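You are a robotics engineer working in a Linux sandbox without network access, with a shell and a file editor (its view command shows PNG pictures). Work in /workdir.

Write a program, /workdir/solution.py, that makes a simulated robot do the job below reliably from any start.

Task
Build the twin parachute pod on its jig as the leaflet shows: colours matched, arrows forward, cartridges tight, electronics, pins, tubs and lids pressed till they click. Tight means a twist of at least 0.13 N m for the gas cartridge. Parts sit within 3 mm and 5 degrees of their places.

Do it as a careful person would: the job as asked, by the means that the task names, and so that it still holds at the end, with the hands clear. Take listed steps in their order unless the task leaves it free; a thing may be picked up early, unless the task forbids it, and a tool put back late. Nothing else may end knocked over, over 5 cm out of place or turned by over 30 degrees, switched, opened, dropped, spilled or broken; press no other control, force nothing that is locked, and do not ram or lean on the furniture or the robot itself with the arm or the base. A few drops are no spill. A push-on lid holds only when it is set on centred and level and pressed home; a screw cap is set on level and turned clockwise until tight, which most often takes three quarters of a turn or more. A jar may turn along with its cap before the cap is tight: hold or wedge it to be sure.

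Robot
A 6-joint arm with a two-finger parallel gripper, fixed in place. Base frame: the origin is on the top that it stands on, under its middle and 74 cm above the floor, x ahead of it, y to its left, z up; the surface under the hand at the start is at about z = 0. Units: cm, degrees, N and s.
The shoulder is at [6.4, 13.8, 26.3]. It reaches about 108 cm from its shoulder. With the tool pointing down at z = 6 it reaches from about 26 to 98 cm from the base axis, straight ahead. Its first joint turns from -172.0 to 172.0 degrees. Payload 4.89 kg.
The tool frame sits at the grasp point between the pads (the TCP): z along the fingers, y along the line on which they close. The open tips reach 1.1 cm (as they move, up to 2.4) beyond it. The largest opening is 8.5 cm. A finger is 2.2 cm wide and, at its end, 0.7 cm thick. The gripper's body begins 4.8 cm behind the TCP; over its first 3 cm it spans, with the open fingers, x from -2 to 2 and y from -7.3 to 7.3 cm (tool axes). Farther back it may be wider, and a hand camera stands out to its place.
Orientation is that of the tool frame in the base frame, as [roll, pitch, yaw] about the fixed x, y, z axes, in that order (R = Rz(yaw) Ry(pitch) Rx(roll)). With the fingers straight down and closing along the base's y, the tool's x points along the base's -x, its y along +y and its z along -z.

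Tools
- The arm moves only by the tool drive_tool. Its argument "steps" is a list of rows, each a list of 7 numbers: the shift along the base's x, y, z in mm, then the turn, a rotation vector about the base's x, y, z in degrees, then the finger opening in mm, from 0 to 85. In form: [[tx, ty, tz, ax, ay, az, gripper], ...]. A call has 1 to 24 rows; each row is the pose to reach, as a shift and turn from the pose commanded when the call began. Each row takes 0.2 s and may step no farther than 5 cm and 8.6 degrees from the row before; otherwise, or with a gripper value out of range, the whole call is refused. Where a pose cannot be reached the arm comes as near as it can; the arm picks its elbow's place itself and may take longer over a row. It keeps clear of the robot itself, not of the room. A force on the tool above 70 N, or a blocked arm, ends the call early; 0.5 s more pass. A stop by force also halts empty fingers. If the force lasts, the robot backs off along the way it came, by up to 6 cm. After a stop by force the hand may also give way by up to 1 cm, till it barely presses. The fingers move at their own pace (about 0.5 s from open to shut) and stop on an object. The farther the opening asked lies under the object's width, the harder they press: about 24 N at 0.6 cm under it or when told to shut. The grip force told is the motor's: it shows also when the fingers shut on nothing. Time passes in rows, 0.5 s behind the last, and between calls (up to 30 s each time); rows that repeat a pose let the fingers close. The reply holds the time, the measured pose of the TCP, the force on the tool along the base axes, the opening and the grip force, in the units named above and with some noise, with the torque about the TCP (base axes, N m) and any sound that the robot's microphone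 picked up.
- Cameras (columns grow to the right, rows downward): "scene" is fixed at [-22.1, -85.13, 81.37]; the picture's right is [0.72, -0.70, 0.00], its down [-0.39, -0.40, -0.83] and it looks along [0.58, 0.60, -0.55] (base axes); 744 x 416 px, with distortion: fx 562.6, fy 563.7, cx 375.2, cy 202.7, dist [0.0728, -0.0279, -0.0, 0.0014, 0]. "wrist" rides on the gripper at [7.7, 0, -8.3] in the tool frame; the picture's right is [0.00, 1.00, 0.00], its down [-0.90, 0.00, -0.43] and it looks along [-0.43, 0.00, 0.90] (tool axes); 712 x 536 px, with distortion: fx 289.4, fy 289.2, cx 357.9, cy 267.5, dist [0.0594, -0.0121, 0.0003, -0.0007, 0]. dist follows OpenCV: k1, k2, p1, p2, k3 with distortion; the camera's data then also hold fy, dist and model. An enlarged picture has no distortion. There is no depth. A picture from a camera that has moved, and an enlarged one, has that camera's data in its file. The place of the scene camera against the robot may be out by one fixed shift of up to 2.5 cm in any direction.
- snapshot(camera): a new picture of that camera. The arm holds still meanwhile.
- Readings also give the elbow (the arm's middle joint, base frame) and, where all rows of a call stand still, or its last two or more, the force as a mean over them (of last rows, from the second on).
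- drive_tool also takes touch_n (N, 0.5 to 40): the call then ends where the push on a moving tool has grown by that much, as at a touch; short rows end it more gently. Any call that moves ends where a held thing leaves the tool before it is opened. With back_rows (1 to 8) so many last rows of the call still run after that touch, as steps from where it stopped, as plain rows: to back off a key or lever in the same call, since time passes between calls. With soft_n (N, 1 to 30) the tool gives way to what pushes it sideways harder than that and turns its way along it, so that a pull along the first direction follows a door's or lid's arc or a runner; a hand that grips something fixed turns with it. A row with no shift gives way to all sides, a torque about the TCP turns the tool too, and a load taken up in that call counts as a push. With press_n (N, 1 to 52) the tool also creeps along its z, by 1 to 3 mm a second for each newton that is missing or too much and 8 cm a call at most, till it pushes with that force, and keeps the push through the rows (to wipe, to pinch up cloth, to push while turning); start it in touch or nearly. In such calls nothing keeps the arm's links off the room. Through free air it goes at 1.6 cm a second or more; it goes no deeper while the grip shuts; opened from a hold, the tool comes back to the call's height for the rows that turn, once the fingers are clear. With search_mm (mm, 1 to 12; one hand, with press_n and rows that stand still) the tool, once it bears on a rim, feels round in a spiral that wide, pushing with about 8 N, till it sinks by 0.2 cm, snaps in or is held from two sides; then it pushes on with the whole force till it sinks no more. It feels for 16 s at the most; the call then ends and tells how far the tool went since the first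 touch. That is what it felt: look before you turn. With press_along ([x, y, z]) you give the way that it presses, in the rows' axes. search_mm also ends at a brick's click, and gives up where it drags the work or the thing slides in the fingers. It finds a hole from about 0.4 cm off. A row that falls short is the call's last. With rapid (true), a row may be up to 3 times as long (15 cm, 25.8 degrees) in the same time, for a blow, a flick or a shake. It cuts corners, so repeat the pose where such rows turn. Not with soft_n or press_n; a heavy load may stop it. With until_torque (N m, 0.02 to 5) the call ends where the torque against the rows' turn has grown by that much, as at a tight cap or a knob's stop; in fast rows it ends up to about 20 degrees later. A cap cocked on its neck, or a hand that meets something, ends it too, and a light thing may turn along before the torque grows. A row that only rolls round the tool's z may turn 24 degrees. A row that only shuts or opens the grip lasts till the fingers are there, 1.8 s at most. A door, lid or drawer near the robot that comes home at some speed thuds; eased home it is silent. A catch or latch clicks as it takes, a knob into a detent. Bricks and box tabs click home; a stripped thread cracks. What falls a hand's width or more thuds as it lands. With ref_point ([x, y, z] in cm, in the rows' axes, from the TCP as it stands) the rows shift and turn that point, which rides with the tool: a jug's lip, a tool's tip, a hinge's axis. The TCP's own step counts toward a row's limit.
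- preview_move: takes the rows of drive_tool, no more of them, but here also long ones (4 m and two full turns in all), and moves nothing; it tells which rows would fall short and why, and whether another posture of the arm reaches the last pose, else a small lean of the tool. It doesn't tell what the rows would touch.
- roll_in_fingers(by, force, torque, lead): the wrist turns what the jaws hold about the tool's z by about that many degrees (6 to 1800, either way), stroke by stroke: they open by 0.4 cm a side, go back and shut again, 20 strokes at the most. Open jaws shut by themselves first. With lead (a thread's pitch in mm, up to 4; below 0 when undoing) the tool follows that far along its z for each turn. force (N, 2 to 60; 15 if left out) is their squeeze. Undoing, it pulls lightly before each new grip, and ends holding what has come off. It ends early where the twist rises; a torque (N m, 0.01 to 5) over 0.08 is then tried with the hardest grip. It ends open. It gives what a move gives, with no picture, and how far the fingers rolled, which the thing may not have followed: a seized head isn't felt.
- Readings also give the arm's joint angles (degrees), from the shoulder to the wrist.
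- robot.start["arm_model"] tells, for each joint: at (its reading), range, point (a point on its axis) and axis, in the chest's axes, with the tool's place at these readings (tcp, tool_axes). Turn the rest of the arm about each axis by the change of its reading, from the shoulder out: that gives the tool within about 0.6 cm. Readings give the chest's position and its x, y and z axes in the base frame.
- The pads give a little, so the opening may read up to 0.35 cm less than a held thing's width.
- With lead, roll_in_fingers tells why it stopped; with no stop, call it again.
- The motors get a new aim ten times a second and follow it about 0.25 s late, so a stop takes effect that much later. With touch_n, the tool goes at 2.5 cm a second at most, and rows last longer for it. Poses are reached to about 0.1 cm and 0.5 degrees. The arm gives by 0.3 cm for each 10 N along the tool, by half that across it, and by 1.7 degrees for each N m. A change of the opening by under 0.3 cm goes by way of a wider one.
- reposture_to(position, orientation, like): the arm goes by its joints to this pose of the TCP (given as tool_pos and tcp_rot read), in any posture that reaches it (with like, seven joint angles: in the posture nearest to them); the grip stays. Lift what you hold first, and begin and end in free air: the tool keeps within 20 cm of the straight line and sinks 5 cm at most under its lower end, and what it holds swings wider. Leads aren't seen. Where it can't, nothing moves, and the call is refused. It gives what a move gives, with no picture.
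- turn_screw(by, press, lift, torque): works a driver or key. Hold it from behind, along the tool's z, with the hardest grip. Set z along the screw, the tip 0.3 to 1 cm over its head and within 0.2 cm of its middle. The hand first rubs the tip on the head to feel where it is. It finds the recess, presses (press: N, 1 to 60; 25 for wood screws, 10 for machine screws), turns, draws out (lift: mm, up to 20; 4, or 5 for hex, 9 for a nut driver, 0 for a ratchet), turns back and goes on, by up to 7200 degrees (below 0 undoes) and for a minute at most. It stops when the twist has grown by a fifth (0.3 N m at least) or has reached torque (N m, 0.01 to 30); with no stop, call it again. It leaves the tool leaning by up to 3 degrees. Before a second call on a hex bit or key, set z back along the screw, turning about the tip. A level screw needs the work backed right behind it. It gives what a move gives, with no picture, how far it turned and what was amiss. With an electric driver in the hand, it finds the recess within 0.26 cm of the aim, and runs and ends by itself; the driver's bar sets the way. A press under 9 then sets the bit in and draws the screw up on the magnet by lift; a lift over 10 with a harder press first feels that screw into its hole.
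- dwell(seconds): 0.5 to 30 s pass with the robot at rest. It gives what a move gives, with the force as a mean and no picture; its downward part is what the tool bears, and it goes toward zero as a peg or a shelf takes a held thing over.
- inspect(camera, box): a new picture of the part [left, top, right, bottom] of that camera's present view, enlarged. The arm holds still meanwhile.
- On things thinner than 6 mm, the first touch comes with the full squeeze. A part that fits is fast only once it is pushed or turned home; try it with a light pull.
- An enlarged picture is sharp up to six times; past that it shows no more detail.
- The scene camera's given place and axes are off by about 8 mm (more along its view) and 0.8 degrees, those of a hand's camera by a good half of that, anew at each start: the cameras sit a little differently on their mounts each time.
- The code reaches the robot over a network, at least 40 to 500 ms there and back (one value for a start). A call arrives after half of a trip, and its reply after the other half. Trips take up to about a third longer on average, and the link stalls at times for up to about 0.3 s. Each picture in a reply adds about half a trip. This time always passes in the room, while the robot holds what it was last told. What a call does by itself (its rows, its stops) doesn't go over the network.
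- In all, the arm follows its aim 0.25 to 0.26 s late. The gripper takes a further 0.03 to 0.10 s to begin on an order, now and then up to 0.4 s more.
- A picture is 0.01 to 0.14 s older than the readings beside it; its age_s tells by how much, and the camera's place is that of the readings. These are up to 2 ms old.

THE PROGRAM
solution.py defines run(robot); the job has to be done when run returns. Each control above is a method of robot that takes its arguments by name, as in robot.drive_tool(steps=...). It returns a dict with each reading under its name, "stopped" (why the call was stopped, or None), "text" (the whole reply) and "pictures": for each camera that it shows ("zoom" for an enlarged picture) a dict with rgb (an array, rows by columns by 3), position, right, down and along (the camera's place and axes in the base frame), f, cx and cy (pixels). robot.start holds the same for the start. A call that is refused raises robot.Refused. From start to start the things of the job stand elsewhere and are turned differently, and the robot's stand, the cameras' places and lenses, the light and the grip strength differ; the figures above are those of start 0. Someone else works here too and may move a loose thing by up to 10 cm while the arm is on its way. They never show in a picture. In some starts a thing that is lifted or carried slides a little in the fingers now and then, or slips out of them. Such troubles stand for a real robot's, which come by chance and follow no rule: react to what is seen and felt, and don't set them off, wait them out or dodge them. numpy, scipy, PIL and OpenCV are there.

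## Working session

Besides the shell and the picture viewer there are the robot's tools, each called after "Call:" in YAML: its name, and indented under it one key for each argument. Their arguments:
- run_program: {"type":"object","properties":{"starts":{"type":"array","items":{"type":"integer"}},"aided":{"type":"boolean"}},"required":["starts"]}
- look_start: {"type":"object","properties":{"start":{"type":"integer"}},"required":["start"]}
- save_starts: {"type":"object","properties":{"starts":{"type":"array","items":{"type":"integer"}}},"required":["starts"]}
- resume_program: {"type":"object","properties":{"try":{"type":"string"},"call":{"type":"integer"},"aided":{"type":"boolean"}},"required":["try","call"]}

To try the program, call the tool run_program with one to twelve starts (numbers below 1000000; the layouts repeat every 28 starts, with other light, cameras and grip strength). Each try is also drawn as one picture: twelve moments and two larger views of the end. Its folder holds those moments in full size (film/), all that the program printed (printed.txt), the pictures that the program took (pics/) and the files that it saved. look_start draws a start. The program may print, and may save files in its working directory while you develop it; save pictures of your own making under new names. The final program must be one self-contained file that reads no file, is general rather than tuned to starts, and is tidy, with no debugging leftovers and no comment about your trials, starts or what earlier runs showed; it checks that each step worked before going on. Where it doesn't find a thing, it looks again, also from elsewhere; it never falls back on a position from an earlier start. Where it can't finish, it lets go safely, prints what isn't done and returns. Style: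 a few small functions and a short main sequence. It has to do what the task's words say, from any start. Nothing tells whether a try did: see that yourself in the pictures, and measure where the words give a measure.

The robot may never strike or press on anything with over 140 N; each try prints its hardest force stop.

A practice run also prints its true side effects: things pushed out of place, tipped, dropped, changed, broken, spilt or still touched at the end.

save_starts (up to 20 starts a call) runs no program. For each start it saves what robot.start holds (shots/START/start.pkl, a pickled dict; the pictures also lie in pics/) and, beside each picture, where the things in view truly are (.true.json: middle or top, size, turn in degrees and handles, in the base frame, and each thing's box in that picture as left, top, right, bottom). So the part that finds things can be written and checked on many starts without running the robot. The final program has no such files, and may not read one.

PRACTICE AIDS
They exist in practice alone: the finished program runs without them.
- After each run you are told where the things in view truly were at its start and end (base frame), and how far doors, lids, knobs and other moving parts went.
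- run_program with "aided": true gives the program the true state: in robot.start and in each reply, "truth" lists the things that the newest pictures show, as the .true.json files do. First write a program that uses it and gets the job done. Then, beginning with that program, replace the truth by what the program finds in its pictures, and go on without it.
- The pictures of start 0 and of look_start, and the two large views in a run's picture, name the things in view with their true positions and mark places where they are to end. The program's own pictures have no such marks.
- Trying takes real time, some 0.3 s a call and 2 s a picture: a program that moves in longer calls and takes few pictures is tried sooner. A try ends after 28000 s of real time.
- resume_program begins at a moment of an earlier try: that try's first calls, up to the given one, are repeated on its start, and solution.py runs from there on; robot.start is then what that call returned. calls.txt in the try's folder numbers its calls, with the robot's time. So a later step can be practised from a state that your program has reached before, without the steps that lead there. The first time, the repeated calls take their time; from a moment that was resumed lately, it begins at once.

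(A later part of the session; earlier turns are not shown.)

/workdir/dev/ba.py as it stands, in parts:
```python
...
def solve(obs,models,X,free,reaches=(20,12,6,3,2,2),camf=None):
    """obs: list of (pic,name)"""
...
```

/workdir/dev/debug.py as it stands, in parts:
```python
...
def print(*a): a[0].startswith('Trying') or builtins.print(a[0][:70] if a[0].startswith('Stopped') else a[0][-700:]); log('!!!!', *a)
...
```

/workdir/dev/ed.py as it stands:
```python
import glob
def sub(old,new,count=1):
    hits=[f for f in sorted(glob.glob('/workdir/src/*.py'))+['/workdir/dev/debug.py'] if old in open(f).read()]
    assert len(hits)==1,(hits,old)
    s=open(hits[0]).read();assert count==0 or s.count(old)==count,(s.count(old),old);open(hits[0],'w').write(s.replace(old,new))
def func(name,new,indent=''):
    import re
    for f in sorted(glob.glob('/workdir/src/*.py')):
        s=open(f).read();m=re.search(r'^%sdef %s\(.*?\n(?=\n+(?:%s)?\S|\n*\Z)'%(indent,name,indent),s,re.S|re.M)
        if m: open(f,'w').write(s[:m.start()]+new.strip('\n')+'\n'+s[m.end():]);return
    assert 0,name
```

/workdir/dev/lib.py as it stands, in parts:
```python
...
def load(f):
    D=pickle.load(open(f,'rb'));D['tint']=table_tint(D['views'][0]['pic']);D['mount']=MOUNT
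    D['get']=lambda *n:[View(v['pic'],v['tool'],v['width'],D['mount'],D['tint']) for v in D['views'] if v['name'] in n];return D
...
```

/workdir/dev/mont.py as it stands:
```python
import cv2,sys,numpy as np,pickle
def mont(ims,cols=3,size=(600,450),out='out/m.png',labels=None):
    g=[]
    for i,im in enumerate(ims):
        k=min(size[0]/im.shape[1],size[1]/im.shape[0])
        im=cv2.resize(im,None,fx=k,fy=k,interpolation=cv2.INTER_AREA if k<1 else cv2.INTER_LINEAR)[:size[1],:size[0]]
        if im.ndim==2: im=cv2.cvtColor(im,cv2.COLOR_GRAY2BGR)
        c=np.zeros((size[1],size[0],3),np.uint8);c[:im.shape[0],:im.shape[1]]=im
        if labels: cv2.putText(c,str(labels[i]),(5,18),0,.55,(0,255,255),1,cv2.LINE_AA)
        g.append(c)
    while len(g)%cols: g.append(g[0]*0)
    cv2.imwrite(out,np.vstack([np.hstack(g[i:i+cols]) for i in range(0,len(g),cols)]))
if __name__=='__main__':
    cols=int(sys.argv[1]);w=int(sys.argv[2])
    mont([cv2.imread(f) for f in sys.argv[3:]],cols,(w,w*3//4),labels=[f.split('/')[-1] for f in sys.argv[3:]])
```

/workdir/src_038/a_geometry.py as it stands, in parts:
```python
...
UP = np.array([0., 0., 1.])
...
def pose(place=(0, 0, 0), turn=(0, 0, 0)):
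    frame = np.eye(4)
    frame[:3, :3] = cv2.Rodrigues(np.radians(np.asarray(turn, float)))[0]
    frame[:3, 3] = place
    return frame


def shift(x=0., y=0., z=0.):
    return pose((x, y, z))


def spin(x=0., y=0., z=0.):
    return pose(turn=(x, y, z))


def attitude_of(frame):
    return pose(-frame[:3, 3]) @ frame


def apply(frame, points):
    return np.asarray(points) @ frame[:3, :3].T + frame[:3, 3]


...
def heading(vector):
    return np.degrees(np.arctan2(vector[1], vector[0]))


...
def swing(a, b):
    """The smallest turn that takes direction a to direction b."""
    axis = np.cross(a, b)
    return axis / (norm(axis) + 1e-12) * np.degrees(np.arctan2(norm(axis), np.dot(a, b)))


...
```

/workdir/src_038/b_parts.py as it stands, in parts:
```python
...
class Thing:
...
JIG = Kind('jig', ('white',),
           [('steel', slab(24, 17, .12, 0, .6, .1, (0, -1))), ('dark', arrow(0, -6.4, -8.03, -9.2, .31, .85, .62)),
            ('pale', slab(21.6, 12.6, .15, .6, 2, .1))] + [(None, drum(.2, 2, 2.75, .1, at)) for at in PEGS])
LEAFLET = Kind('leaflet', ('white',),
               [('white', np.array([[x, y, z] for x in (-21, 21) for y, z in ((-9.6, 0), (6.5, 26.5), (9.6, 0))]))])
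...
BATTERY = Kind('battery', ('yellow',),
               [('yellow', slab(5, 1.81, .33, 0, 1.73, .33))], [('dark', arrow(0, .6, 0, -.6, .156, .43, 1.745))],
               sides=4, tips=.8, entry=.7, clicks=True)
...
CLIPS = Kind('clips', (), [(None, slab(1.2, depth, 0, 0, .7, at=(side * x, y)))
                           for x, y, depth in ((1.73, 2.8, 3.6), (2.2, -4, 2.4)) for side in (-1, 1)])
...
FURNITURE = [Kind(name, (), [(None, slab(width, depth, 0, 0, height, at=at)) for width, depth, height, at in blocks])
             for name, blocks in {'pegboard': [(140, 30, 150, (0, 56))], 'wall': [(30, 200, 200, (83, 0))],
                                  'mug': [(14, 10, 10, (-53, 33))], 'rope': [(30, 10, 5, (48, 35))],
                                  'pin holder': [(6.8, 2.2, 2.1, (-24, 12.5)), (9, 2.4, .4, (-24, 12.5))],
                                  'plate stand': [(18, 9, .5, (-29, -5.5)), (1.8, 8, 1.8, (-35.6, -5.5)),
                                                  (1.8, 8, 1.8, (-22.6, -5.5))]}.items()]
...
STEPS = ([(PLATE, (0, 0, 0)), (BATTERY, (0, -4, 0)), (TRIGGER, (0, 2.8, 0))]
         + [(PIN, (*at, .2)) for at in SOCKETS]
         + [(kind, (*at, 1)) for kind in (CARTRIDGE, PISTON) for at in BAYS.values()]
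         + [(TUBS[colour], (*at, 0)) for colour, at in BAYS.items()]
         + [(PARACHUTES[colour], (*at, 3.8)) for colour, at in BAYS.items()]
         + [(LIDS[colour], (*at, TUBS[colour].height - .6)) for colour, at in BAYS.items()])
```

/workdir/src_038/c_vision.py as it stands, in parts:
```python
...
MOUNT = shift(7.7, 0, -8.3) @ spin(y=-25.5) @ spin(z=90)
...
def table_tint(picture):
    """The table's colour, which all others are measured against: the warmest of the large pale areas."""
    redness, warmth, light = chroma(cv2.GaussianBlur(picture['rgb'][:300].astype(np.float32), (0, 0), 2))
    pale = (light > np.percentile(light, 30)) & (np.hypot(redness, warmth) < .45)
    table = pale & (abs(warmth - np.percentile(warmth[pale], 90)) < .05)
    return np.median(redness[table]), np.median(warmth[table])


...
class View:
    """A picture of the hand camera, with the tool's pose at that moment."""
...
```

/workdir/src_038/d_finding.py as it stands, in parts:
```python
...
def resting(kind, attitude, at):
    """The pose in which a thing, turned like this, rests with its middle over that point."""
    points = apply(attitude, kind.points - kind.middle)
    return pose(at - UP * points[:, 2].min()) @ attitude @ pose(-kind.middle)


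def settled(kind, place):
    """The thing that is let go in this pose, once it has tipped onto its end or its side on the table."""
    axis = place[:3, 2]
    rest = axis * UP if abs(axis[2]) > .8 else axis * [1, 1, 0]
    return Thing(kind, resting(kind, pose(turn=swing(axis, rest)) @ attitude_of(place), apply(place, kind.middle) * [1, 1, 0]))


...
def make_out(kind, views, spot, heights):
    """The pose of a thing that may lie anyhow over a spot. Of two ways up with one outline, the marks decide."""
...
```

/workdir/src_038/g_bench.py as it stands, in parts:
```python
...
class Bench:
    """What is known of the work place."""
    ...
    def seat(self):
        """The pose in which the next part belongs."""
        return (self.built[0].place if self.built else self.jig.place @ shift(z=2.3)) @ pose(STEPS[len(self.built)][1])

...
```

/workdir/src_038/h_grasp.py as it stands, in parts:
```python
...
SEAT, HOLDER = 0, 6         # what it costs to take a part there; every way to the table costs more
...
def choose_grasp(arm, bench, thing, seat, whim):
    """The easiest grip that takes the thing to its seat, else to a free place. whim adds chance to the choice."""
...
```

Call:
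run_program:
  starts: [200,203,206,209,212,215,218,221,224,227,230,233]

```text
start 200: the program ran to its end; ended at 1086 s after 518 calls; force stops 0; side effects: none; picture: runs/039_start200/film.png
truly, at the start (base frame, cm): carrier plate middle [38.0, -24.3, 2.5], turned 67.0 degrees; white piston middle [86.2, -33.5, 1.4], turned -100.0 degrees; orange packed parachute middle [87.2, -57.6, 2.7], turned 40.0 degrees; white piston middle [92.6, -40.1, 1.4], turned -70.0 degrees; blue packed parachute middle [75.6, -25.7, 1.9], turned -120.0 degrees; green trigger unit middle [44.0, -5.0, 1.0], turned -60.0 degrees; yellow backup battery middle [41.9, 15.5, 0.9], turned 140.0 degrees; gas cartridge middle [65.7, -34.3, 1.2], turned 139.0 degrees; gas cartridge middle [67.6, -68.5, 1.2], turned 73.0 degrees; orange tub middle [74.3, -48.4, 5.0], turned 160.0 degrees; blue tub middle [58.9, -50.3, 4.2], turned 148.0 degrees; orange lid middle [87.3, -22.6, 0.8], turned -46.0 degrees; blue lid middle [49.1, -38.3, 0.8], turned -171.0 degrees; red safety pin middle [67.3, -15.7, 1.8], turned -101.0 degrees; red safety pin middle [38.6, 3.1, 1.8], turned -67.0 degrees
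truly, at the end (base frame, cm): carrier plate middle [54.1, -23.7, 3.1], turned -45.0 degrees; green trigger unit middle [56.0, -21.7, 3.3], turned -45.0 degrees; yellow backup battery middle [51.2, -26.5, 3.2], turned -45.0 degrees; orange tub middle [51.2, -17.3, 7.3], turned -180.0 degrees; blue tub middle [60.4, -26.5, 6.5], turned 135.0 degrees; orange lid middle [51.2, -17.3, 12.5], turned -44.0 degrees; blue lid middle [60.4, -26.5, 10.9], turned -44.0 degrees; red safety pin middle [46.1, -21.7, 4.3], turned -115.0 degrees; red safety pin middle [56.0, -31.6, 4.3], turned -95.0 degrees; leaflet middle [70.1, 4.2, 13.3], turned -45.0 degrees
Trying again: the gas cartridge left the fingers.
The pod is built.

start 203: the program ran to its end; ended at 1229 s after 524 calls; force stops 0; side effects: none; picture: runs/039_start203/film.png
truly, at the start (base frame, cm): carrier plate middle [26.0, -26.0, 2.9], turned -90.0 degrees; white piston middle [19.5, -97.8, 1.4], turned -118.0 degrees; orange packed parachute middle [47.0, -59.4, 2.7], turned -104.0 degrees; white piston middle [18.4, -87.8, 1.4], turned 159.0 degrees; blue packed parachute middle [33.1, -86.5, 1.9], turned 106.0 degrees; green trigger unit middle [37.8, -27.2, 1.0], turned -163.0 degrees; yellow backup battery middle [53.5, -19.1, 0.9], turned 93.0 degrees; gas cartridge middle [42.0, -92.5, 1.2], turned -150.0 degrees; gas cartridge middle [11.2, -91.4, 1.2], turned 46.0 degrees; orange tub middle [30.8, -76.1, 5.0], turned 107.0 degrees; blue tub middle [48.6, -81.0, 4.2], turned 55.0 degrees; orange lid middle [44.0, -45.4, 0.8], turned 147.0 degrees; blue lid middle [10.3, -74.3, 0.8], turned 110.0 degrees; red safety pin middle [45.6, -32.6, 1.8], turned -147.0 degrees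; red safety pin middle [38.3, -36.7, 1.8], turned -25.0 degrees; leaflet middle [62.6, -47.6, 13.3], turned -86.0 degrees
truly, at the end (base frame, cm): carrier plate middle [31.5, -55.0, 3.1], turned -90.0 degrees; green trigger unit middle [34.3, -55.0, 3.3], turned -90.0 degrees; yellow backup battery middle [27.5, -55.0, 3.2], turned -90.0 degrees; orange tub middle [34.0, -48.5, 7.3], turned 90.0 degrees; blue tub middle [34.0, -61.5, 6.5], turned 45.0 degrees; orange lid middle [34.0, -48.5, 12.5], turned -90.0 degrees; blue lid middle [34.0, -61.5, 10.9], turned -90.0 degrees; red safety pin middle [27.3, -62.0, 4.3], turned 122.0 degrees; red safety pin middle [27.3, -48.0, 4.3], turned -57.0 degrees; leaflet middle [62.6, -47.6, 13.3], turned -86.0 degrees
The pod is built.

start 206: the program ran to its end; ended at 954 s after 445 calls; force stops 0; side effects: none; picture: runs/039_start206/film.png
truly, at the start (base frame, cm): carrier plate middle [26.0, 26.0, 2.9], turned 0.0 degrees; white piston middle [102.0, 29.3, 1.4], turned 10.0 degrees; orange packed parachute middle [55.5, 47.0, 2.7], turned -28.0 degrees; white piston middle [86.6, 15.9, 1.4], turned 138.0 degrees; blue packed parachute middle [85.5, 43.3, 1.9], turned 9.0 degrees; green trigger unit middle [49.8, 19.0, 1.0], turned 74.0 degrees; yellow backup battery middle [49.0, 9.3, 0.9], turned 56.0 degrees; gas cartridge middle [68.6, 44.0, 1.2], turned 119.0 degrees; gas cartridge middle [59.6, 14.0, 1.2], turned -67.0 degrees; orange tub middle [94.2, 36.4, 5.0], turned -173.0 degrees; blue tub middle [82.6, 51.6, 4.2], turned 26.0 degrees; orange lid middle [73.9, 13.3, 0.8], turned -51.0 degrees; blue lid middle [85.2, 2.4, 0.8], turned 27.0 degrees; red safety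 pin middle [40.3, 42.0, 1.8], turned 177.0 degrees; red safety pin middle [49.3, 46.7, 1.8], turned 39.0 degrees
truly, at the end (base frame, cm): carrier plate middle [55.0, 31.5, 3.1], turned 0.0 degrees; green trigger unit middle [55.0, 34.3, 3.3], turned 0.0 degrees; yellow backup battery middle [55.0, 27.5, 3.2], turned 0.0 degrees; orange tub middle [48.5, 34.0, 7.3], turned -135.0 degrees; blue tub middle [61.5, 34.0, 6.5], turned 0.0 degrees; orange lid middle [48.5, 34.0, 12.5], turned 0.0 degrees; blue lid middle [61.5, 34.0, 10.9], turned 0.0 degrees; red safety pin middle [62.0, 27.3, 4.3], turned 148.0 degrees; red safety pin middle [48.0, 27.3, 4.3], turned 9.0 degrees; leaflet middle [45.8, 63.1, 13.3], turned 3.0 degrees
The pod is built.

start 209: the program ran to its end; ended at 962 s after 486 calls; force stops 0; side effects: none; picture: runs/039_start209/film.png
truly, at the start (base frame, cm): carrier plate middle [40.4, -20.9, 2.3], turned -19.0 degrees; white piston middle [64.3, -47.4, 1.4], turned 47.0 degrees; orange packed parachute middle [79.6, -15.0, 2.7], turned -115.0 degrees; white piston middle [83.1, -44.9, 1.4], turned 152.0 degrees; blue packed parachute middle [60.7, -40.3, 1.9], turned 56.0 degrees; green trigger unit middle [30.3, -16.4, 1.0], turned 98.0 degrees; yellow backup battery middle [50.4, 0.6, 0.9], turned -127.0 degrees; gas cartridge middle [71.5, -47.0, 1.2], turned -128.0 degrees; gas cartridge middle [68.9, -33.5, 1.2], turned -131.0 degrees; orange tub middle [93.0, -19.4, 5.0], turned 71.0 degrees; blue tub middle [100.5, -30.7, 4.2], turned 32.0 degrees; orange lid middle [71.8, -11.1, 0.8], turned -56.0 degrees; blue lid middle [80.2, -31.0, 0.8], turned -11.0 degrees; red safety pin middle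 [70.5, -3.4, 1.8], turned -85.0 degrees; red safety pin middle [62.5, 0.3, 1.8], turned -162.0 degrees
truly, at the end (base frame, cm): carrier plate middle [61.1, -16.6, 3.1], turned -45.0 degrees; green trigger unit middle [63.1, -14.6, 3.3], turned -45.0 degrees; yellow backup battery middle [58.3, -19.4, 3.2], turned -45.0 degrees; orange tub middle [58.3, -10.3, 7.3], turned 45.0 degrees; blue tub middle [67.5, -19.4, 6.5], turned 45.0 degrees; orange lid middle [58.3, -10.3, 12.5], turned -43.0 degrees; blue lid middle [67.5, -19.4, 10.9], turned -44.0 degrees; red safety pin middle [53.2, -14.6, 4.3], turned -113.0 degrees; red safety pin middle [63.1, -24.5, 4.3], turned 167.0 degrees; leaflet middle [77.2, 10.2, 13.3], turned -41.0 degrees
The pod is built.

start 212: the program ran to its end; ended at 969 s after 453 calls; force stops 0; side effects: none; picture: runs/039_start212/film.png
truly, at the start (base frame, cm): carrier plate middle [35.5, -16.4, 2.2], turned -161.0 degrees; white piston middle [40.5, -83.1, 1.4], turned -1.0 degrees; orange packed parachute middle [45.7, -51.7, 2.7], turned 7.0 degrees; white piston middle [13.8, -80.2, 1.4], turned 92.0 degrees; blue packed parachute middle [26.6, -93.5, 1.9], turned -179.0 degrees; green trigger unit middle [7.6, -52.8, 1.0], turned 56.0 degrees; yellow backup battery middle [43.5, -40.3, 0.9], turned -106.0 degrees; gas cartridge middle [18.9, -48.6, 1.2], turned 45.0 degrees; gas cartridge middle [52.0, -69.4, 1.2], turned -77.0 degrees; orange tub middle [44.7, -67.7, 5.0], turned -67.0 degrees; blue tub middle [60.6, -75.7, 4.2], turned 56.0 degrees; orange lid middle [16.7, -64.2, 0.8], turned -7.0 degrees; blue lid middle [30.8, -74.6, 0.8], turned -70.0 degrees; red safety pin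 middle [14.1, -44.9, 1.8], turned 44.0 degrees; red safety pin middle [38.1, -41.0, 1.8], turned 88.0 degrees; leaflet middle [62.0, -43.0, 13.3], turned -87.0 degrees
truly, at the end (base frame, cm): carrier plate middle [31.5, -55.0, 3.1], turned -90.0 degrees; green trigger unit middle [34.3, -55.0, 3.3], turned -90.0 degrees; yellow backup battery middle [27.5, -55.0, 3.2], turned -90.0 degrees; orange tub middle [34.0, -48.5, 7.3], turned -90.0 degrees; blue tub middle [34.0, -61.5, 6.5], turned 0.0 degrees; orange lid middle [34.0, -48.5, 12.5], turned -91.0 degrees; blue lid middle [34.0, -61.5, 10.9], turned -90.0 degrees; red safety pin middle [27.3, -62.0, 4.3], turned 43.0 degrees; red safety pin middle [27.3, -48.0, 4.3], turned 88.0 degrees; leaflet middle [62.0, -43.0, 13.3], turned -87.0 degrees
The pod is built.

start 215: the program ran to its end; ended at 1163 s after 527 calls; force stops 0; side effects: none; picture: runs/039_start215/film.png
truly, at the start (base frame, cm): carrier plate middle [33.9, -17.1, 2.3], turned -109.0 degrees; white piston middle [21.7, -84.5, 1.4], turned -83.0 degrees; orange packed parachute middle [33.7, -75.7, 2.7], turned -81.0 degrees; white piston middle [12.9, -67.8, 1.4], turned 125.0 degrees; blue packed parachute middle [21.3, -71.7, 1.9], turned 85.0 degrees; green trigger unit middle [6.2, -41.5, 1.0], turned 6.0 degrees; yellow backup battery middle [54.4, -28.6, 0.9], turned -165.0 degrees; gas cartridge middle [40.8, -45.2, 1.2], turned 142.0 degrees; gas cartridge middle [10.4, -91.9, 1.2], turned -6.0 degrees; orange tub middle [34.3, -91.9, 5.0], turned -165.0 degrees; blue tub middle [48.0, -93.6, 4.2], turned 138.0 degrees; orange lid middle [15.7, -37.8, 0.8], turned 165.0 degrees; blue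 lid middle [7.6, -57.5, 0.8], turned -14.0 degrees; red safety pin middle [42.5, -51.2, 1.8], turned -90.0 degrees; red safety pin middle [24.9, -46.3, 2.4], turned -165.0 degrees; leaflet middle [55.7, -55.6, 13.3], turned -91.0 degrees
truly, at the end (base frame, cm): carrier plate middle [31.5, -55.0, 3.1], turned -90.0 degrees; green trigger unit middle [34.3, -55.0, 3.3], turned -90.0 degrees; yellow backup battery middle [27.5, -55.0, 3.2], turned -89.0 degrees; orange tub middle [34.0, -48.5, 7.3], turned -180.0 degrees; blue tub middle [34.0, -61.5, 6.5], turned 135.0 degrees; orange lid middle [34.0, -48.5, 12.5], turned -89.0 degrees; blue lid middle [34.0, -61.5, 10.9], turned -89.0 degrees; red safety pin middle [27.3, -62.0, 4.3], turned -120.0 degrees; red safety pin middle [27.3, -48.0, 4.3], turned -172.0 degrees; leaflet middle [55.7, -55.6, 13.3], turned -91.0 degrees
Trying again: the piston left the fingers.
The pod is built.

start 218: the program ran to its end; ended at 872 s after 448 calls; force stops 0; side effects: none; picture: runs/039_start218/film.png
truly, at the start (base frame, cm): carrier plate middle [36.8, 0.0, 2.9], turned -45.0 degrees; white piston middle [58.4, -33.3, 1.4], turned 57.0 degrees; orange packed parachute middle [72.6, -39.8, 2.7], turned -106.0 degrees; white piston middle [79.7, -32.6, 1.4], turned -7.0 degrees; blue packed parachute middle [98.8, -15.7, 1.9], turned 170.0 degrees; green trigger unit middle [53.1, -29.2, 1.0], turned 141.0 degrees; yellow backup battery middle [42.6, 22.2, 0.9], turned 68.0 degrees; gas cartridge middle [49.9, -24.5, 1.2], turned -122.0 degrees; gas cartridge middle [46.3, -17.5, 1.2], turned 144.0 degrees; orange tub middle [99.9, -36.6, 5.0], turned -94.0 degrees; blue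 tub middle [81.2, -55.6, 4.2], turned 84.0 degrees; orange lid middle [62.5, -44.4, 0.8], turned -160.0 degrees; blue lid middle [86.1, -23.5, 0.8], turned 127.0 degrees; red safety pin middle [71.5, -5.4, 1.8], turned -165.0 degrees; red safety pin middle [72.2, -12.3, 1.8], turned 148.0 degrees; leaflet middle [75.8, 13.6, 13.3], turned -49.0 degrees
truly, at the end (base frame, cm): carrier plate middle [61.1, -16.6, 3.1], turned -45.0 degrees; green trigger unit middle [63.1, -14.6, 3.3], turned -45.0 degrees; yellow backup battery middle [58.3, -19.4, 3.2], turned -45.0 degrees; orange tub middle [58.3, -10.2, 7.3], turned -135.0 degrees; blue tub middle [67.5, -19.4, 6.5], turned 90.0 degrees; orange lid middle [58.3, -10.2, 12.5], turned -45.0 degrees; blue lid middle [67.5, -19.4, 10.9], turned -45.0 degrees; red safety pin middle [53.2, -14.6, 4.3], turned 164.0 degrees; red safety pin middle [63.1, -24.5, 4.3], turned 119.0 degrees; leaflet middle [75.8, 13.6, 13.3], turned -49.0 degrees
The pod is built.

start 221: the program ran to its end; ended at 1050 s after 550 calls; force stops 0; side effects: none; picture: runs/039_start221/film.png
truly, at the start (base frame, cm): carrier plate middle [46.9, -12.9, 3.0], turned 110.0 degrees; white piston middle [68.8, -39.5, 1.4], turned 126.0 degrees; orange packed parachute middle [72.6, -8.9, 2.7], turned -93.0 degrees; white piston middle [87.3, -35.7, 1.4], turned -98.0 degrees; blue packed parachute middle [74.8, -26.9, 1.9], turned 29.0 degrees; green trigger unit middle [56.0, 1.4, 1.0], turned -130.0 degrees; yellow backup battery middle [42.2, 8.0, 0.9], turned 1.0 degrees; gas cartridge middle [95.8, -43.6, 1.2], turned -9.0 degrees; gas cartridge middle [80.0, -30.9, 1.2], turned 122.0 degrees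; orange tub middle [96.1, -28.4, 5.0], turned 130.0 degrees; blue tub middle [63.8, -48.2, 4.2], turned -141.0 degrees; orange lid middle [84.5, -60.0, 0.8], turned 145.0 degrees; blue lid middle [77.3, -45.6, 0.8], turned 132.0 degrees; red safety pin middle [43.3, 20.6, 1.8], turned -133.0 degrees; red safety pin middle [82.0, -12.2, 0.8], turned -22.0 degrees; leaflet middle [83.1, 4.7, 13.3], turned -44.0 degrees
truly, at the end (base frame, cm): carrier plate middle [61.2, -16.6, 3.1], turned -45.0 degrees; green trigger unit middle [63.1, -14.6, 3.3], turned -45.0 degrees; yellow backup battery middle [58.3, -19.4, 3.2], turned -45.0 degrees; orange tub middle [58.3, -10.2, 7.3], turned 90.0 degrees; blue tub middle [67.5, -19.4, 6.5], turned -135.0 degrees; orange lid middle [58.3, -10.2, 12.5], turned -45.0 degrees; blue lid middle [67.5, -19.4, 10.9], turned -45.0 degrees; red safety pin middle [63.1, -24.5, 4.3], turned 166.0 degrees; red safety pin middle [53.2, -14.6, 4.3], turned -92.0 degrees; leaflet middle [83.1, 4.7, 13.3], turned -44.0 degrees
The pod is built.

start 224: the program ran to its end; ended at 1104 s after 543 calls; force stops 0; side effects: none; picture: runs/039_start224/film.png
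truly, at the start (base frame, cm): carrier plate middle [34.2, -24.6, 2.8], turned 81.0 degrees; white piston middle [91.3, -18.6, 1.4], turned -86.0 degrees; orange packed parachute middle [76.2, 14.4, 2.7], turned -109.0 degrees; white piston middle [88.5, 11.5, 1.4], turned -59.0 degrees; blue packed parachute middle [95.5, -2.5, 1.9], turned -146.0 degrees; green trigger unit middle [55.9, 7.7, 1.0], turned -8.0 degrees; gas cartridge middle [60.3, -28.1, 1.2], turned -142.0 degrees; gas cartridge middle [74.5, -12.4, 1.2], turned -110.0 degrees; orange tub middle [65.5, 5.2, 5.0], turned 39.0 degrees; blue tub middle [78.1, 0.4, 4.2], turned 109.0 degrees; orange lid middle [48.6, -24.2, 0.8], turned 127.0 degrees; blue lid middle [82.0, -19.4, 0.8], turned 127.0 degrees; red safety pin middle [22.3, -15.6, 2.3], turned -5.0 degrees; red safety pin middle [39.5, 5.6, 1.8], turned 74.0 degrees
truly, at the end (base frame, cm): carrier plate middle [55.0, -8.5, 3.1], turned 0.0 degrees; green trigger unit middle [55.0, -5.7, 3.3], turned 0.0 degrees; yellow backup battery middle [55.0, -12.5, 3.2], turned 0.0 degrees; orange tub middle [48.5, -6.0, 7.3], turned 90.0 degrees; blue tub middle [61.5, -6.0, 6.5], turned 135.0 degrees; orange lid middle [48.5, -6.0, 12.5], turned 0.0 degrees; blue lid middle [61.5, -6.0, 10.9], turned 0.0 degrees; red safety pin middle [62.0, -12.7, 4.3], turned -5.0 degrees; red safety pin middle [48.0, -12.7, 4.3], turned 44.0 degrees; leaflet middle [45.6, 24.0, 13.3], turned 1.0 degrees
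Trying again: the orange tub has slid too far in the fingers.
The pod is built.

start 227: the program ran to its end; ended at 1023 s after 461 calls; force stops 0; side effects: none; picture: runs/039_start227/film.png
truly, at the start (base frame, cm): carrier plate middle [21.0, -26.0, 2.9], turned -90.0 degrees; white piston middle [10.4, -77.1, 1.4], turned 102.0 degrees; orange packed parachute middle [13.3, -50.4, 2.7], turned -172.0 degrees; white piston middle [37.1, -82.6, 1.4], turned 119.0 degrees; blue packed parachute middle [10.6, -68.4, 1.9], turned -161.0 degrees; green trigger unit middle [9.7, -41.1, 1.0], turned -98.0 degrees; yellow backup battery middle [33.5, -39.6, 0.9], turned 175.0 degrees; gas cartridge middle [17.7, -41.8, 1.2], turned -49.0 degrees; gas cartridge middle [3.8, -78.7, 1.2], turned -131.0 degrees; orange tub middle [42.6, -69.1, 5.0], turned -137.0 degrees; blue tub middle [45.6, -83.9, 4.2], turned 85.0 degrees; orange lid middle [20.5, -90.8, 0.8], turned 32.0 degrees; blue lid middle [25.9, -76.8, 0.8], turned 114.0 degrees; red safety pin middle [30.4, -18.3, 1.8], turned -27.0 degrees; red safety pin middle [33.6, -32.3, 1.8], turned -46.0 degrees; leaflet middle [54.7, -39.2, 13.3], turned -81.0 degrees
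truly, at the end (base frame, cm): carrier plate middle [26.5, -55.0, 3.1], turned -90.0 degrees; green trigger unit middle [29.3, -55.0, 3.3], turned -90.0 degrees; yellow backup battery middle [22.5, -55.0, 3.2], turned -90.0 degrees; orange tub middle [29.0, -48.5, 7.3], turned -136.0 degrees; blue tub middle [29.0, -61.5, 6.5], turned 90.0 degrees; orange lid middle [29.0, -48.5, 12.5], turned -90.0 degrees; blue lid middle [29.0, -61.5, 10.9], turned -90.0 degrees; red safety pin middle [22.3, -62.0, 4.3], turned -58.0 degrees; red safety pin middle [22.3, -48.0, 4.3], turned -62.0 degrees; leaflet middle [54.7, -39.2, 13.3], turned -81.0 degrees
The pod is built.

start 230: the program ran to its end; ended at 1997 s after 1111 calls; force stops 0; side effects: none; picture: runs/039_start230/film.png
truly, at the start (base frame, cm): carrier plate middle [12.4, -45.0, 1.1], turned -81.0 degrees; white piston middle [9.0, -86.0, 1.4], turned 43.0 degrees; orange packed parachute middle [26.7, -78.5, 2.7], turned 45.0 degrees; white piston middle [12.4, -95.9, 1.4], turned -73.0 degrees; blue packed parachute middle [38.8, -79.8, 1.9], turned 47.0 degrees; green trigger unit middle [45.1, -44.6, 1.0], turned -84.0 degrees; yellow backup battery middle [36.0, -21.7, 0.9], turned -163.0 degrees; gas cartridge middle [26.4, -92.3, 1.2], turned 15.0 degrees; gas cartridge middle [47.1, -82.4, 1.2], turned -158.0 degrees; orange tub middle [48.4, -74.2, 5.0], turned -137.0 degrees; blue tub middle [26.8, -98.9, 4.2], turned -88.0 degrees; orange lid middle [2.2, -69.0, 0.8], turned -132.0 degrees; blue lid middle [12.5, -64.6, 0.8], turned 110.0 degrees; red safety pin middle [43.1, -53.5, 1.8], turned 63.0 degrees; red safety pin middle [22.1, -27.6, 2.3], turned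 -83.0 degrees
truly, at the end (base frame, cm): carrier plate middle [31.5, -55.0, 3.1], turned -90.0 degrees; green trigger unit middle [34.3, -55.0, 3.3], turned -90.0 degrees; yellow backup battery middle [27.5, -55.0, 3.2], turned -90.0 degrees; orange tub middle [34.0, -48.5, 7.3], turned 180.0 degrees; blue tub middle [34.0, -61.5, 6.5], turned -45.0 degrees; orange lid middle [34.0, -48.5, 12.5], turned -90.0 degrees; blue lid middle [34.0, -61.5, 10.9], turned -90.0 degrees; red safety pin middle [27.3, -48.0, 4.3], turned 34.0 degrees; red safety pin middle [27.3, -62.0, 4.3], turned -83.0 degrees; leaflet middle [63.2, -46.9, 13.3], turned -93.0 degrees
Trying again: the battery left the fingers.
Trying again: the battery left the fingers.
Trying again: the gas cartridge left the fingers.
Trying again: the fingers did not get hold of the gas cartridge.
Trying again: the gas cartridge has slid too far in the fingers.
Trying again: the gas cartridge left the fingers.
The pod is built.

start 233: the program ran to its end; ended at 1016 s after 509 calls; force stops 0; side effects: none; picture: runs/039_start233/film.png
truly, at the start (base frame, cm): carrier plate middle [35.6, 1.0, 2.8], turned -175.0 degrees; white piston middle [44.9, -53.5, 1.4], turned 59.0 degrees; orange packed parachute middle [8.4, -45.8, 2.7], turned 141.0 degrees; white piston middle [17.2, -57.6, 1.4], turned 92.0 degrees; blue packed parachute middle [23.0, -75.7, 1.9], turned -143.0 degrees; green trigger unit middle [38.0, -7.2, 1.0], turned -119.0 degrees; gas cartridge middle [34.6, -76.4, 1.2], turned 53.0 degrees; gas cartridge middle [29.7, -51.2, 1.2], turned 138.0 degrees; orange tub middle [45.6, -42.8, 5.0], turned 35.0 degrees; blue tub middle [41.6, -62.8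, 4.2], turned 95.0 degrees; orange lid middle [44.3, -29.7, 0.8], turned -168.0 degrees; blue lid middle [14.0, -32.2, 0.8], turned -12.0 degrees; red safety pin middle [37.8, -21.1, 1.8], turned -27.0 degrees; red safety pin middle [6.4, -36.3, 1.8], turned -1.0 degrees
truly, at the end (base frame, cm): carrier plate middle [31.5, -35.0, 3.1], turned -90.0 degrees; green trigger unit middle [34.3, -35.0, 3.3], turned -90.0 degrees; yellow backup battery middle [27.5, -35.0, 3.2], turned -90.0 degrees; orange tub middle [34.0, -28.5, 7.3], turned 45.0 degrees; blue tub middle [34.0, -41.5, 6.5], turned 90.0 degrees; orange lid middle [33.9, -28.4, 12.5], turned -89.0 degrees; blue lid middle [34.0, -41.5, 10.9], turned -90.0 degrees; red safety pin middle [27.3, -28.0, 4.3], turned -27.0 degrees; red safety pin middle [27.3, -42.0, 4.3], turned -46.0 degrees; leaflet middle [62.3, -28.4, 13.3], turned -94.0 degrees
The pod is built.
```

View /workdir/runs/039_start230/film.png

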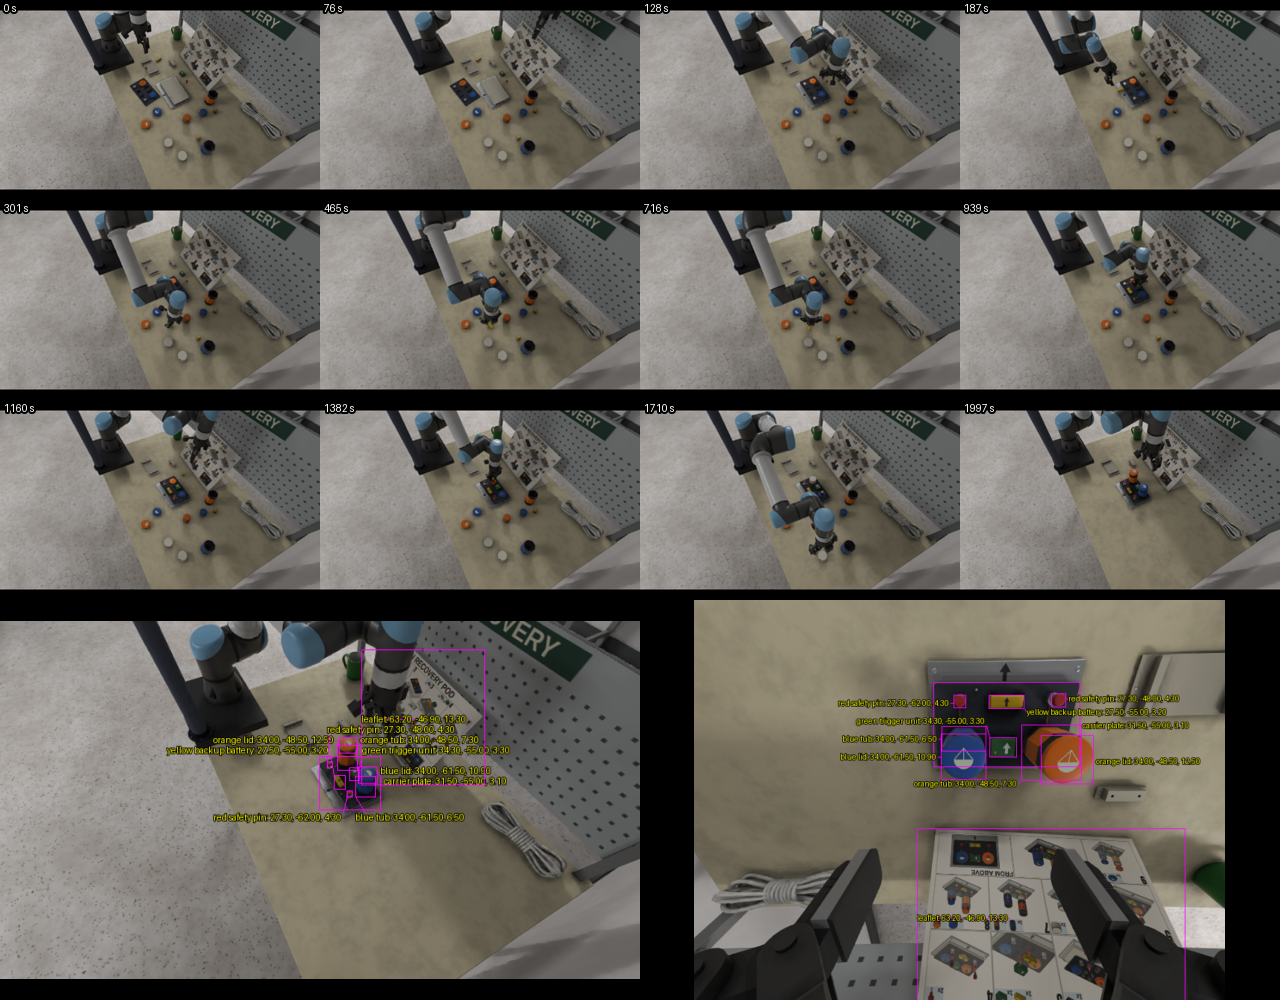

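```bash
cd /workdir; ls runs/039_start230; ls runs/039_start230/pics | wc -l; ls runs/039_start230/pics | sed -n '1,6p;200,204p'; sed -n '300,303p' runs/039_start230/calls.txt | cut -c1-220; grep -n roll runs/039_start230/calls.txt | cut -c1-200
```

```text
calls.txt
film
film.png
pics
printed.txt
solution.py
448
000_scene.json
000_scene.png
000_wrist.json
000_wrist.png
004_wrist.json
004_wrist.png
352_zoom.png
356_zoom.json
356_zoom.png
361_zoom.json
361_zoom.png
300 517.1 s drive_tool
301 517.2 s inspect
302 521.0 s drive_tool
303 525.1 s drive_tool
775:775 1348.9 s roll_in_fingers
776:776 1381.9 s roll_in_fingers
890:890 1621.7 s roll_in_fingers
891:891 1656.0 s roll_in_fingers
```

```bash
cd /workdir && cat > dev/pm.py <<'E'
import sys,glob,cv2,numpy as np,os
run,a,b=sys.argv[1],int(sys.argv[2]),int(sys.argv[3]);W=int(sys.argv[4]) if len(sys.argv)>4 else 128
F=sorted([(int(os.path.basename(f).split('_')[0]),f) for f in glob.glob(f'/workdir/runs/{run}/pics/*.png')])
ims=[]
for n,f in F:
    if a<=n<=b:
        im=cv2.resize(cv2.imread(f),(W,W*3//4),interpolation=cv2.INTER_AREA);im=(255*(im/255)**.75).astype(np.uint8);cv2.putText(im,str(n),(2,11),0,.4,(0,0,255));ims.append(im)
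k=1536//W
while len(ims)%k: ims.append(ims[0]*0)
cv2.imwrite('/workdir/out/a.png',np.vstack([np.hstack(ims[i:i+k]) for i in range(0,len(ims),k)]))
E
python3 dev/pm.py 039_start230 90 560
```

```text
(no output)
```

View /workdir/out/a.png

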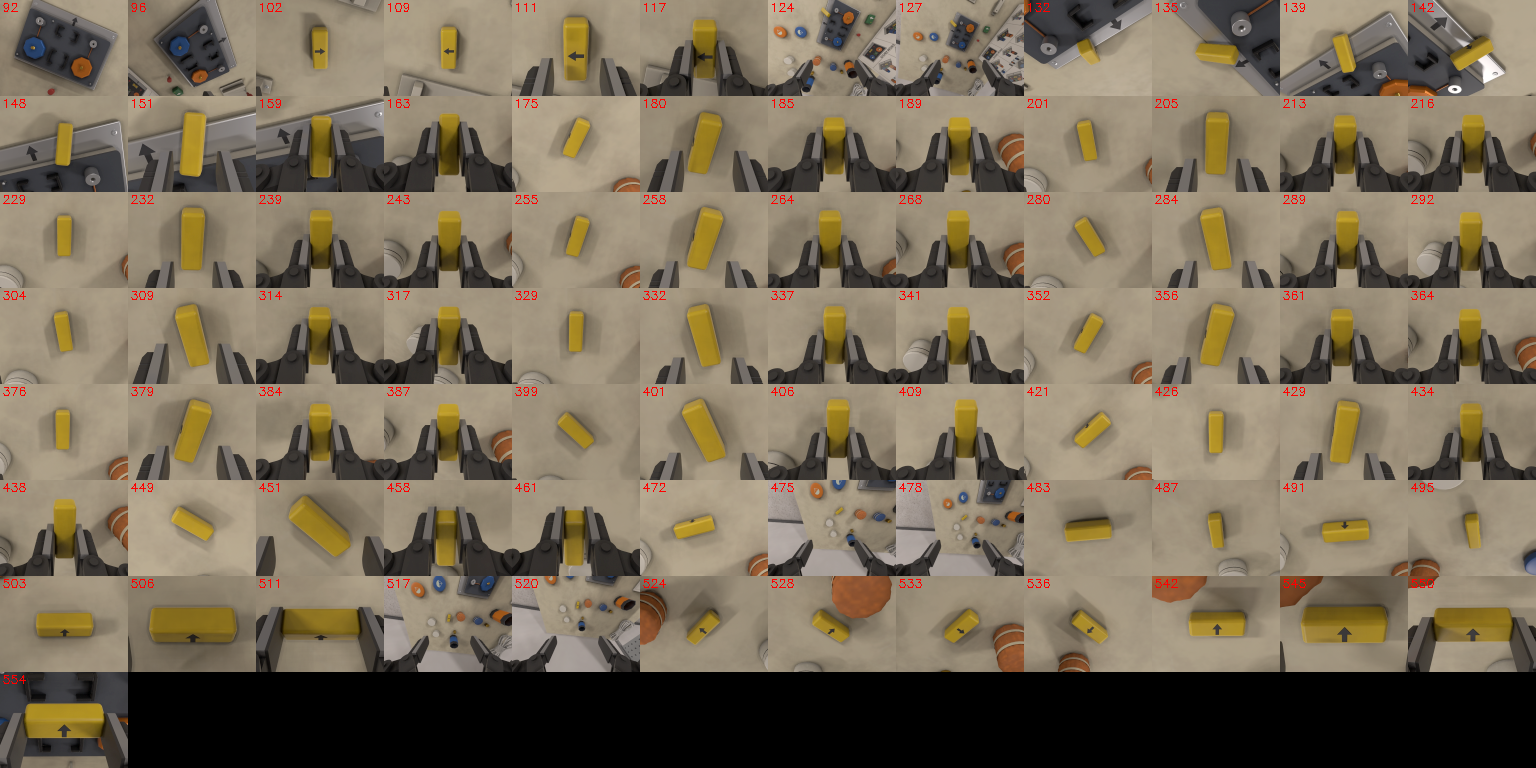

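```bash
cd /workdir && cat runs/039_start230/pics/132_zoom.json | tr -d ' \n' | cut -c1-500; echo; cat > dev/t34.py <<'E'
exec(open('/workdir/dev/lib.py').read())
import json
def pic(run,n):
    f=glob.glob(f'/workdir/runs/{run}/pics/{n:03d}_*.json')[-1];p=json.load(open(f));p['rgb']=cv2.imread(f[:-4]+'png')[...,::-1].copy();return p
def pview(run,n,w=8.5):
    p=pic(run,n);C=np.eye(4);C[:3,:3]=Rotation.from_matrix(np.array([p['right'],p['down'],p['along']]).T).as_matrix();C[:3,3]=p['position']
    return View(p,C@inv(MOUNT),w,MOUNT,table_tint(pic(run,4)))
if __name__=='__main__':
    V=[pview('039_start230',n) for n in (132,135,139,142)]
    A=sum(np.eye(3)-np.outer(d,d) for d in [(lambda r:r/norm(r))(v.camera[:3,:3]@np.r_[(np.array(v.rgb.shape[1::-1])/2-v.centre)/v.focal,1]) for v in V])
    b=sum((np.eye(3)-np.outer(d,d))@v.camera[:3,3] for v in V for d in [(lambda r:r/norm(r))(v.camera[:3,:3]@np.r_[(np.array(v.rgb.shape[1::-1])/2-v.centre)/v.focal,1])])
    c=np.linalg.solve(A,b);t=make_out(BATTERY,V,c[:2],np.arange(0,4,.9));print(c,t.score,t.place[2,:3]);print('settled',settled(BATTERY,t.place).place[2,:3])
E
python3 dev/t34.py; python3 dev/pm.py 039_start230 620 900
```

```text
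{"position":[34.12,-59.19,18.62],"right":[-0.6257,-0.7801,-0.0008],"down":[-0.5461,0.4374,0.7145],"along":[-0.557,0.4475,-0.6996],"f":876.6,"cx":345.0,"cy":361.8,"age_s":0.045}

[ 22.71 -50.15   1.11] 0.39915832378328797 [-0.45 -0.14 -0.88]
settled [-0. -0. -1.]
```

View /workdir/out/a.png

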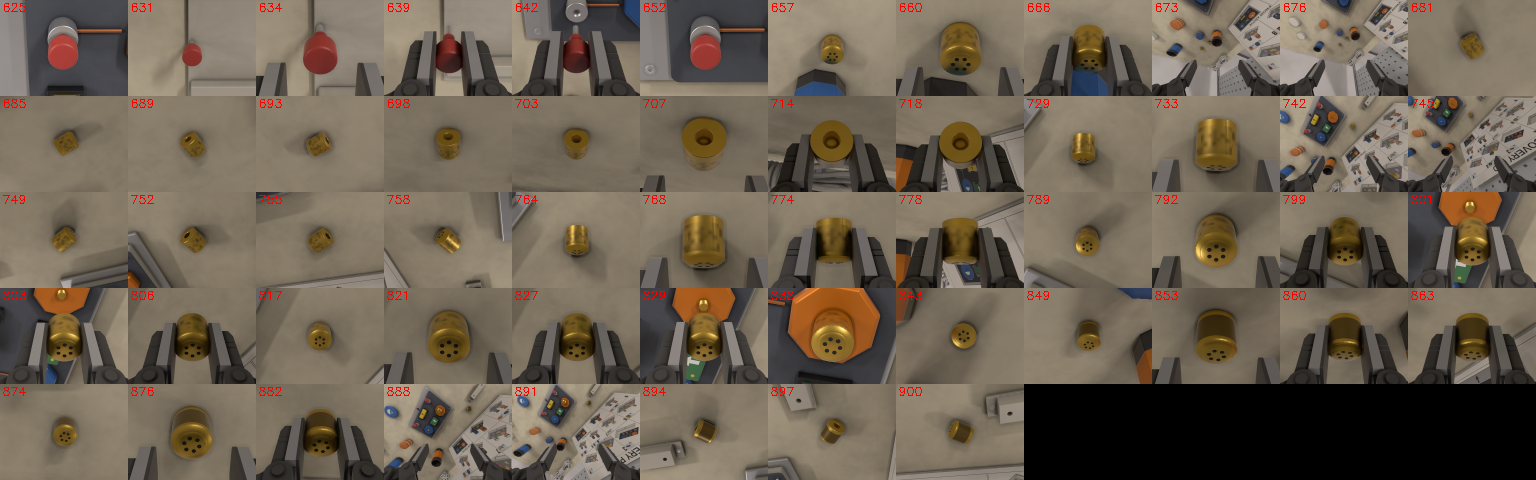

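```bash
cd /workdir && cat > dev/t35.py <<'E'
__name__='x';exec(open('/workdir/dev/t34.py').read())
run='039_start230'
for n in (151,159,163,180,185,189,205,213,216,232,239,243,401,406,409,458,461,511):
    T=pview(run,n).tool;print(n,T[:3,3],'up in tool',T[2,:3])
def tri(V):
    D=[(lambda r:r/norm(r))(v.camera[:3,:3]@np.r_[(np.array(v.rgb.shape[1::-1])/2-v.centre)/v.focal,1]) for v in V]
    return V[0].camera[:3,3]+D[0]*(1-V[0].camera[2,3])/D[0][2]
for a,b in ((175,180),(201,205)):
    V=[pview(run,a),pview(run,b,3)];c=tri(V);t=make_out(BATTERY,V,c[:2],[0]);print(t.score,t.middle,t.place[2,:3])
E
python3 dev/t35.py
```

```text
151 [ 22.08 -49.9    7.91] up in tool [ 0.01 -0.01 -1.  ]
159 [ 22.03 -49.93   5.8 ] up in tool [ 0.01 -0.01 -1.  ]
163 [ 15.52 -73.99   7.68] up in tool [ 0.03 -0.04 -1.  ]
180 [ 15.23 -73.78   6.58] up in tool [-0.01  0.02 -1.  ]
185 [ 15.22 -74.22   4.59] up in tool [ 0.03  0.03 -1.  ]
189 [ 14.67 -76.35   7.97] up in tool [-0.04  0.14 -0.99]
205 [ 15.55 -76.93   6.58] up in tool [ 0.   -0.02 -1.  ]
213 [ 15.55 -77.05   4.59] up in tool [ 0.04 -0.04 -1.  ]
216 [ 15.6  -76.86   7.78] up in tool [-0. -0. -1.]
232 [ 15.77 -77.44   6.64] up in tool [ 0.  0. -1.]
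239 [ 15.91 -77.55   4.41] up in tool [ 0.03  0.   -1.  ]
243 [ 15.71 -77.56   8.07] up in tool [ 0.  0. -1.]
401 [ 16.11 -77.82   6.28] up in tool [ 0.   -0.01 -1.  ]
406 [ 16.11 -77.99   4.61] up in tool [ 0.01 -0.03 -1.  ]
409 [ 15.85 -76.01   7.67] up in tool [ 0.01 -0.   -1.  ]
458 [ 15.78 -76.21   4.41] up in tool [ 0.02 -0.02 -1.  ]
461 [ 15.91 -76.4    7.52] up in tool [ 0.01  0.   -1.  ]
511 [ 13.74 -76.8    4.08] up in tool [ 0.86 -0.01 -0.51]
0.7617823490309059 [ 15.45 -74.16   2.07] [0.03 1.   0.04]
0.7420915947657197 [ 15.64 -76.56   1.77] [-0.06 -1.   -0.04]
```

```bash
cd /workdir && cat > dev/t36.py <<'E'
exec(open('/workdir/dev/lib.py').read())
from multiprocessing import Pool
class A:
    def reaches(s,p): return True
def job(a):
    k,seed=a;rng=np.random.default_rng(seed*31+k)
    kind=STEPS[k][0];b=Bench();J=[pose((31.5,-55,0),UP*-90),pose((55,-8.5,0)),pose((31.5,-35,0),UP*-90),pose((16.6,61.1,0),UP*45)][seed%4]
    b.jig=Thing(JIG,J);b.fixed+=[b.jig]+[Thing(f,J) for f in FURNITURE];b.leaflet=Thing(LEAFLET,J@shift(-8,30))
    for i in range(k): b.built.append(Thing(STEPS[i][0],b.seat()))
    b.fixed.append(Thing(CLIPS,b.built[0].place))
    att=np.eye(4);att[:3,:3]=Rotation.random(random_state=rng).as_matrix()
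    t=Thing(kind,resting(kind,att,apply(J,(18,-8,0))));b.loose=[t];out=[]
    for n in range(7):
        try: g=choose_grasp(A(),b,t,b.seat(),n/3)
        except Crowded: out.append('C');break
        out.append('%d%s'%(g.detour,'r'*g.rough))
        if g.detour==0: break
        t=settled(kind,g.goal) if g.detour>HOLDER else Thing(kind,g.goal);b.loose=[t]
    return kind.name,'>'.join(out)
with Pool(os.cpu_count()) as p: R=p.map(job,list(product((1,2,3,5,7,9,10,11,12,13),range(8))),1)
for n in dict(R): print(n,[o for m,o in R if m==n])
E
nproc; time OMP_NUM_THREADS=1 timeout 550 python3 dev/t36.py
```

```text
2
battery ['8>0', '30r>30r>30r>30r>30r>30r>30r', '30r>30r>30r>30r>30r>30r>30r', '16>0', '14>8>0', '0', '14>8>0', '30r>30r>30r>30r>30r>30r>30r']
trigger unit ['0', '30r>30r>30r>30r>30r>30r>30r', '8>0', '0', '0', '8>0', '30r>30r>30r>30r>30r>30r>30r', '8>0']
safety pin ['14>0', '0', '0', '0', '18>0', '20>0', '0', '20>0']
gas cartridge ['14>8>0', '14>8>0', '16>0', '16>0', '14>8>0', '16>0', '8>0', '8>0']
piston ['8>0', '16>0', '0', '8>0', '16>0', '8>0', '0', '0']
orange tub ['0', '0', '14>0', '30>0', '8>0', '0', '16>0', '0']
blue tub ['16>0', '14>0', '0', '0', '16>0', '14>0', '0', '0']
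orange parachute ['8>0', '8>0', '14>8>0', '8>0', '8>0', '8>0', '8>0', '14>8>0']
blue parachute ['16>0', '8>0', '8>0', '8>0', '8>0', '8>0', '8>0', '16>0']
orange lid ['18>8>0', '8>0', '16>0', '30>8>0', '30>8>0', '8>0', '8>0', '0']
real	2m4.883s
user	4m4.583s
sys	0m0.080s
```

```bash
cd /workdir && python3 - <<'E'
exec(open('/workdir/dev/ed.py').read())
func('settled','''
def settled(kind, place):
    """The thing that is let go in this pose, once it has tipped onto an end or a side on the table."""
    up, step = place[2, :3], 360 / kind.sides
    face = up * UP if abs(up[2]) > .8 else spin(z=round(heading(up) / step) * step)[:3, 0]
    return Thing(kind, resting(kind, attitude_of(place) @ pose(turn=swing(face, up)), apply(place, kind.middle) * [1, 1, 0]))
''')
E
sed -i 's/product((1,2,3,5,7,9,10,11,12,13),range(8))/product((1,2,13),range(20))/' dev/t36.py; time OMP_NUM_THREADS=1 timeout 550 python3 dev/t36.py
```

```text
battery ['8>0', '30r>8>0', '30r>8>0', '16>0', '14>8>0', '0', '14>8>0', '30r>8>0', '14>16>0', '14>8>0', '30r>8>0', '30r>8>0', '8>0', '8>0', '8>0', '30r>8>0', '8>0', '0', '30r>8>0', '30r>8>0']
trigger unit ['0', '30r>8>0', '8>0', '0', '0', '8>0', '30r>8>0', '8>0', '8>0', '0', '30r>8>0', '8>0', '18>8>0', '30>8>0', '8>0', '18>8>0', '8>0', '30r>8>0', '18>8>0', '8>0']
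orange lid ['18>8>0', '8>0', '16>0', '30>8>0', '30>8>0', '8>0', '8>0', '0', '14>8>0', '16>0', '8>0', '16>0', '8>0', '30>8>0', '8>0', '8>0', '14>8>0', '0', '14>8>0', '0']
real	1m12.867s
user	2m18.591s
sys	0m0.096s
```

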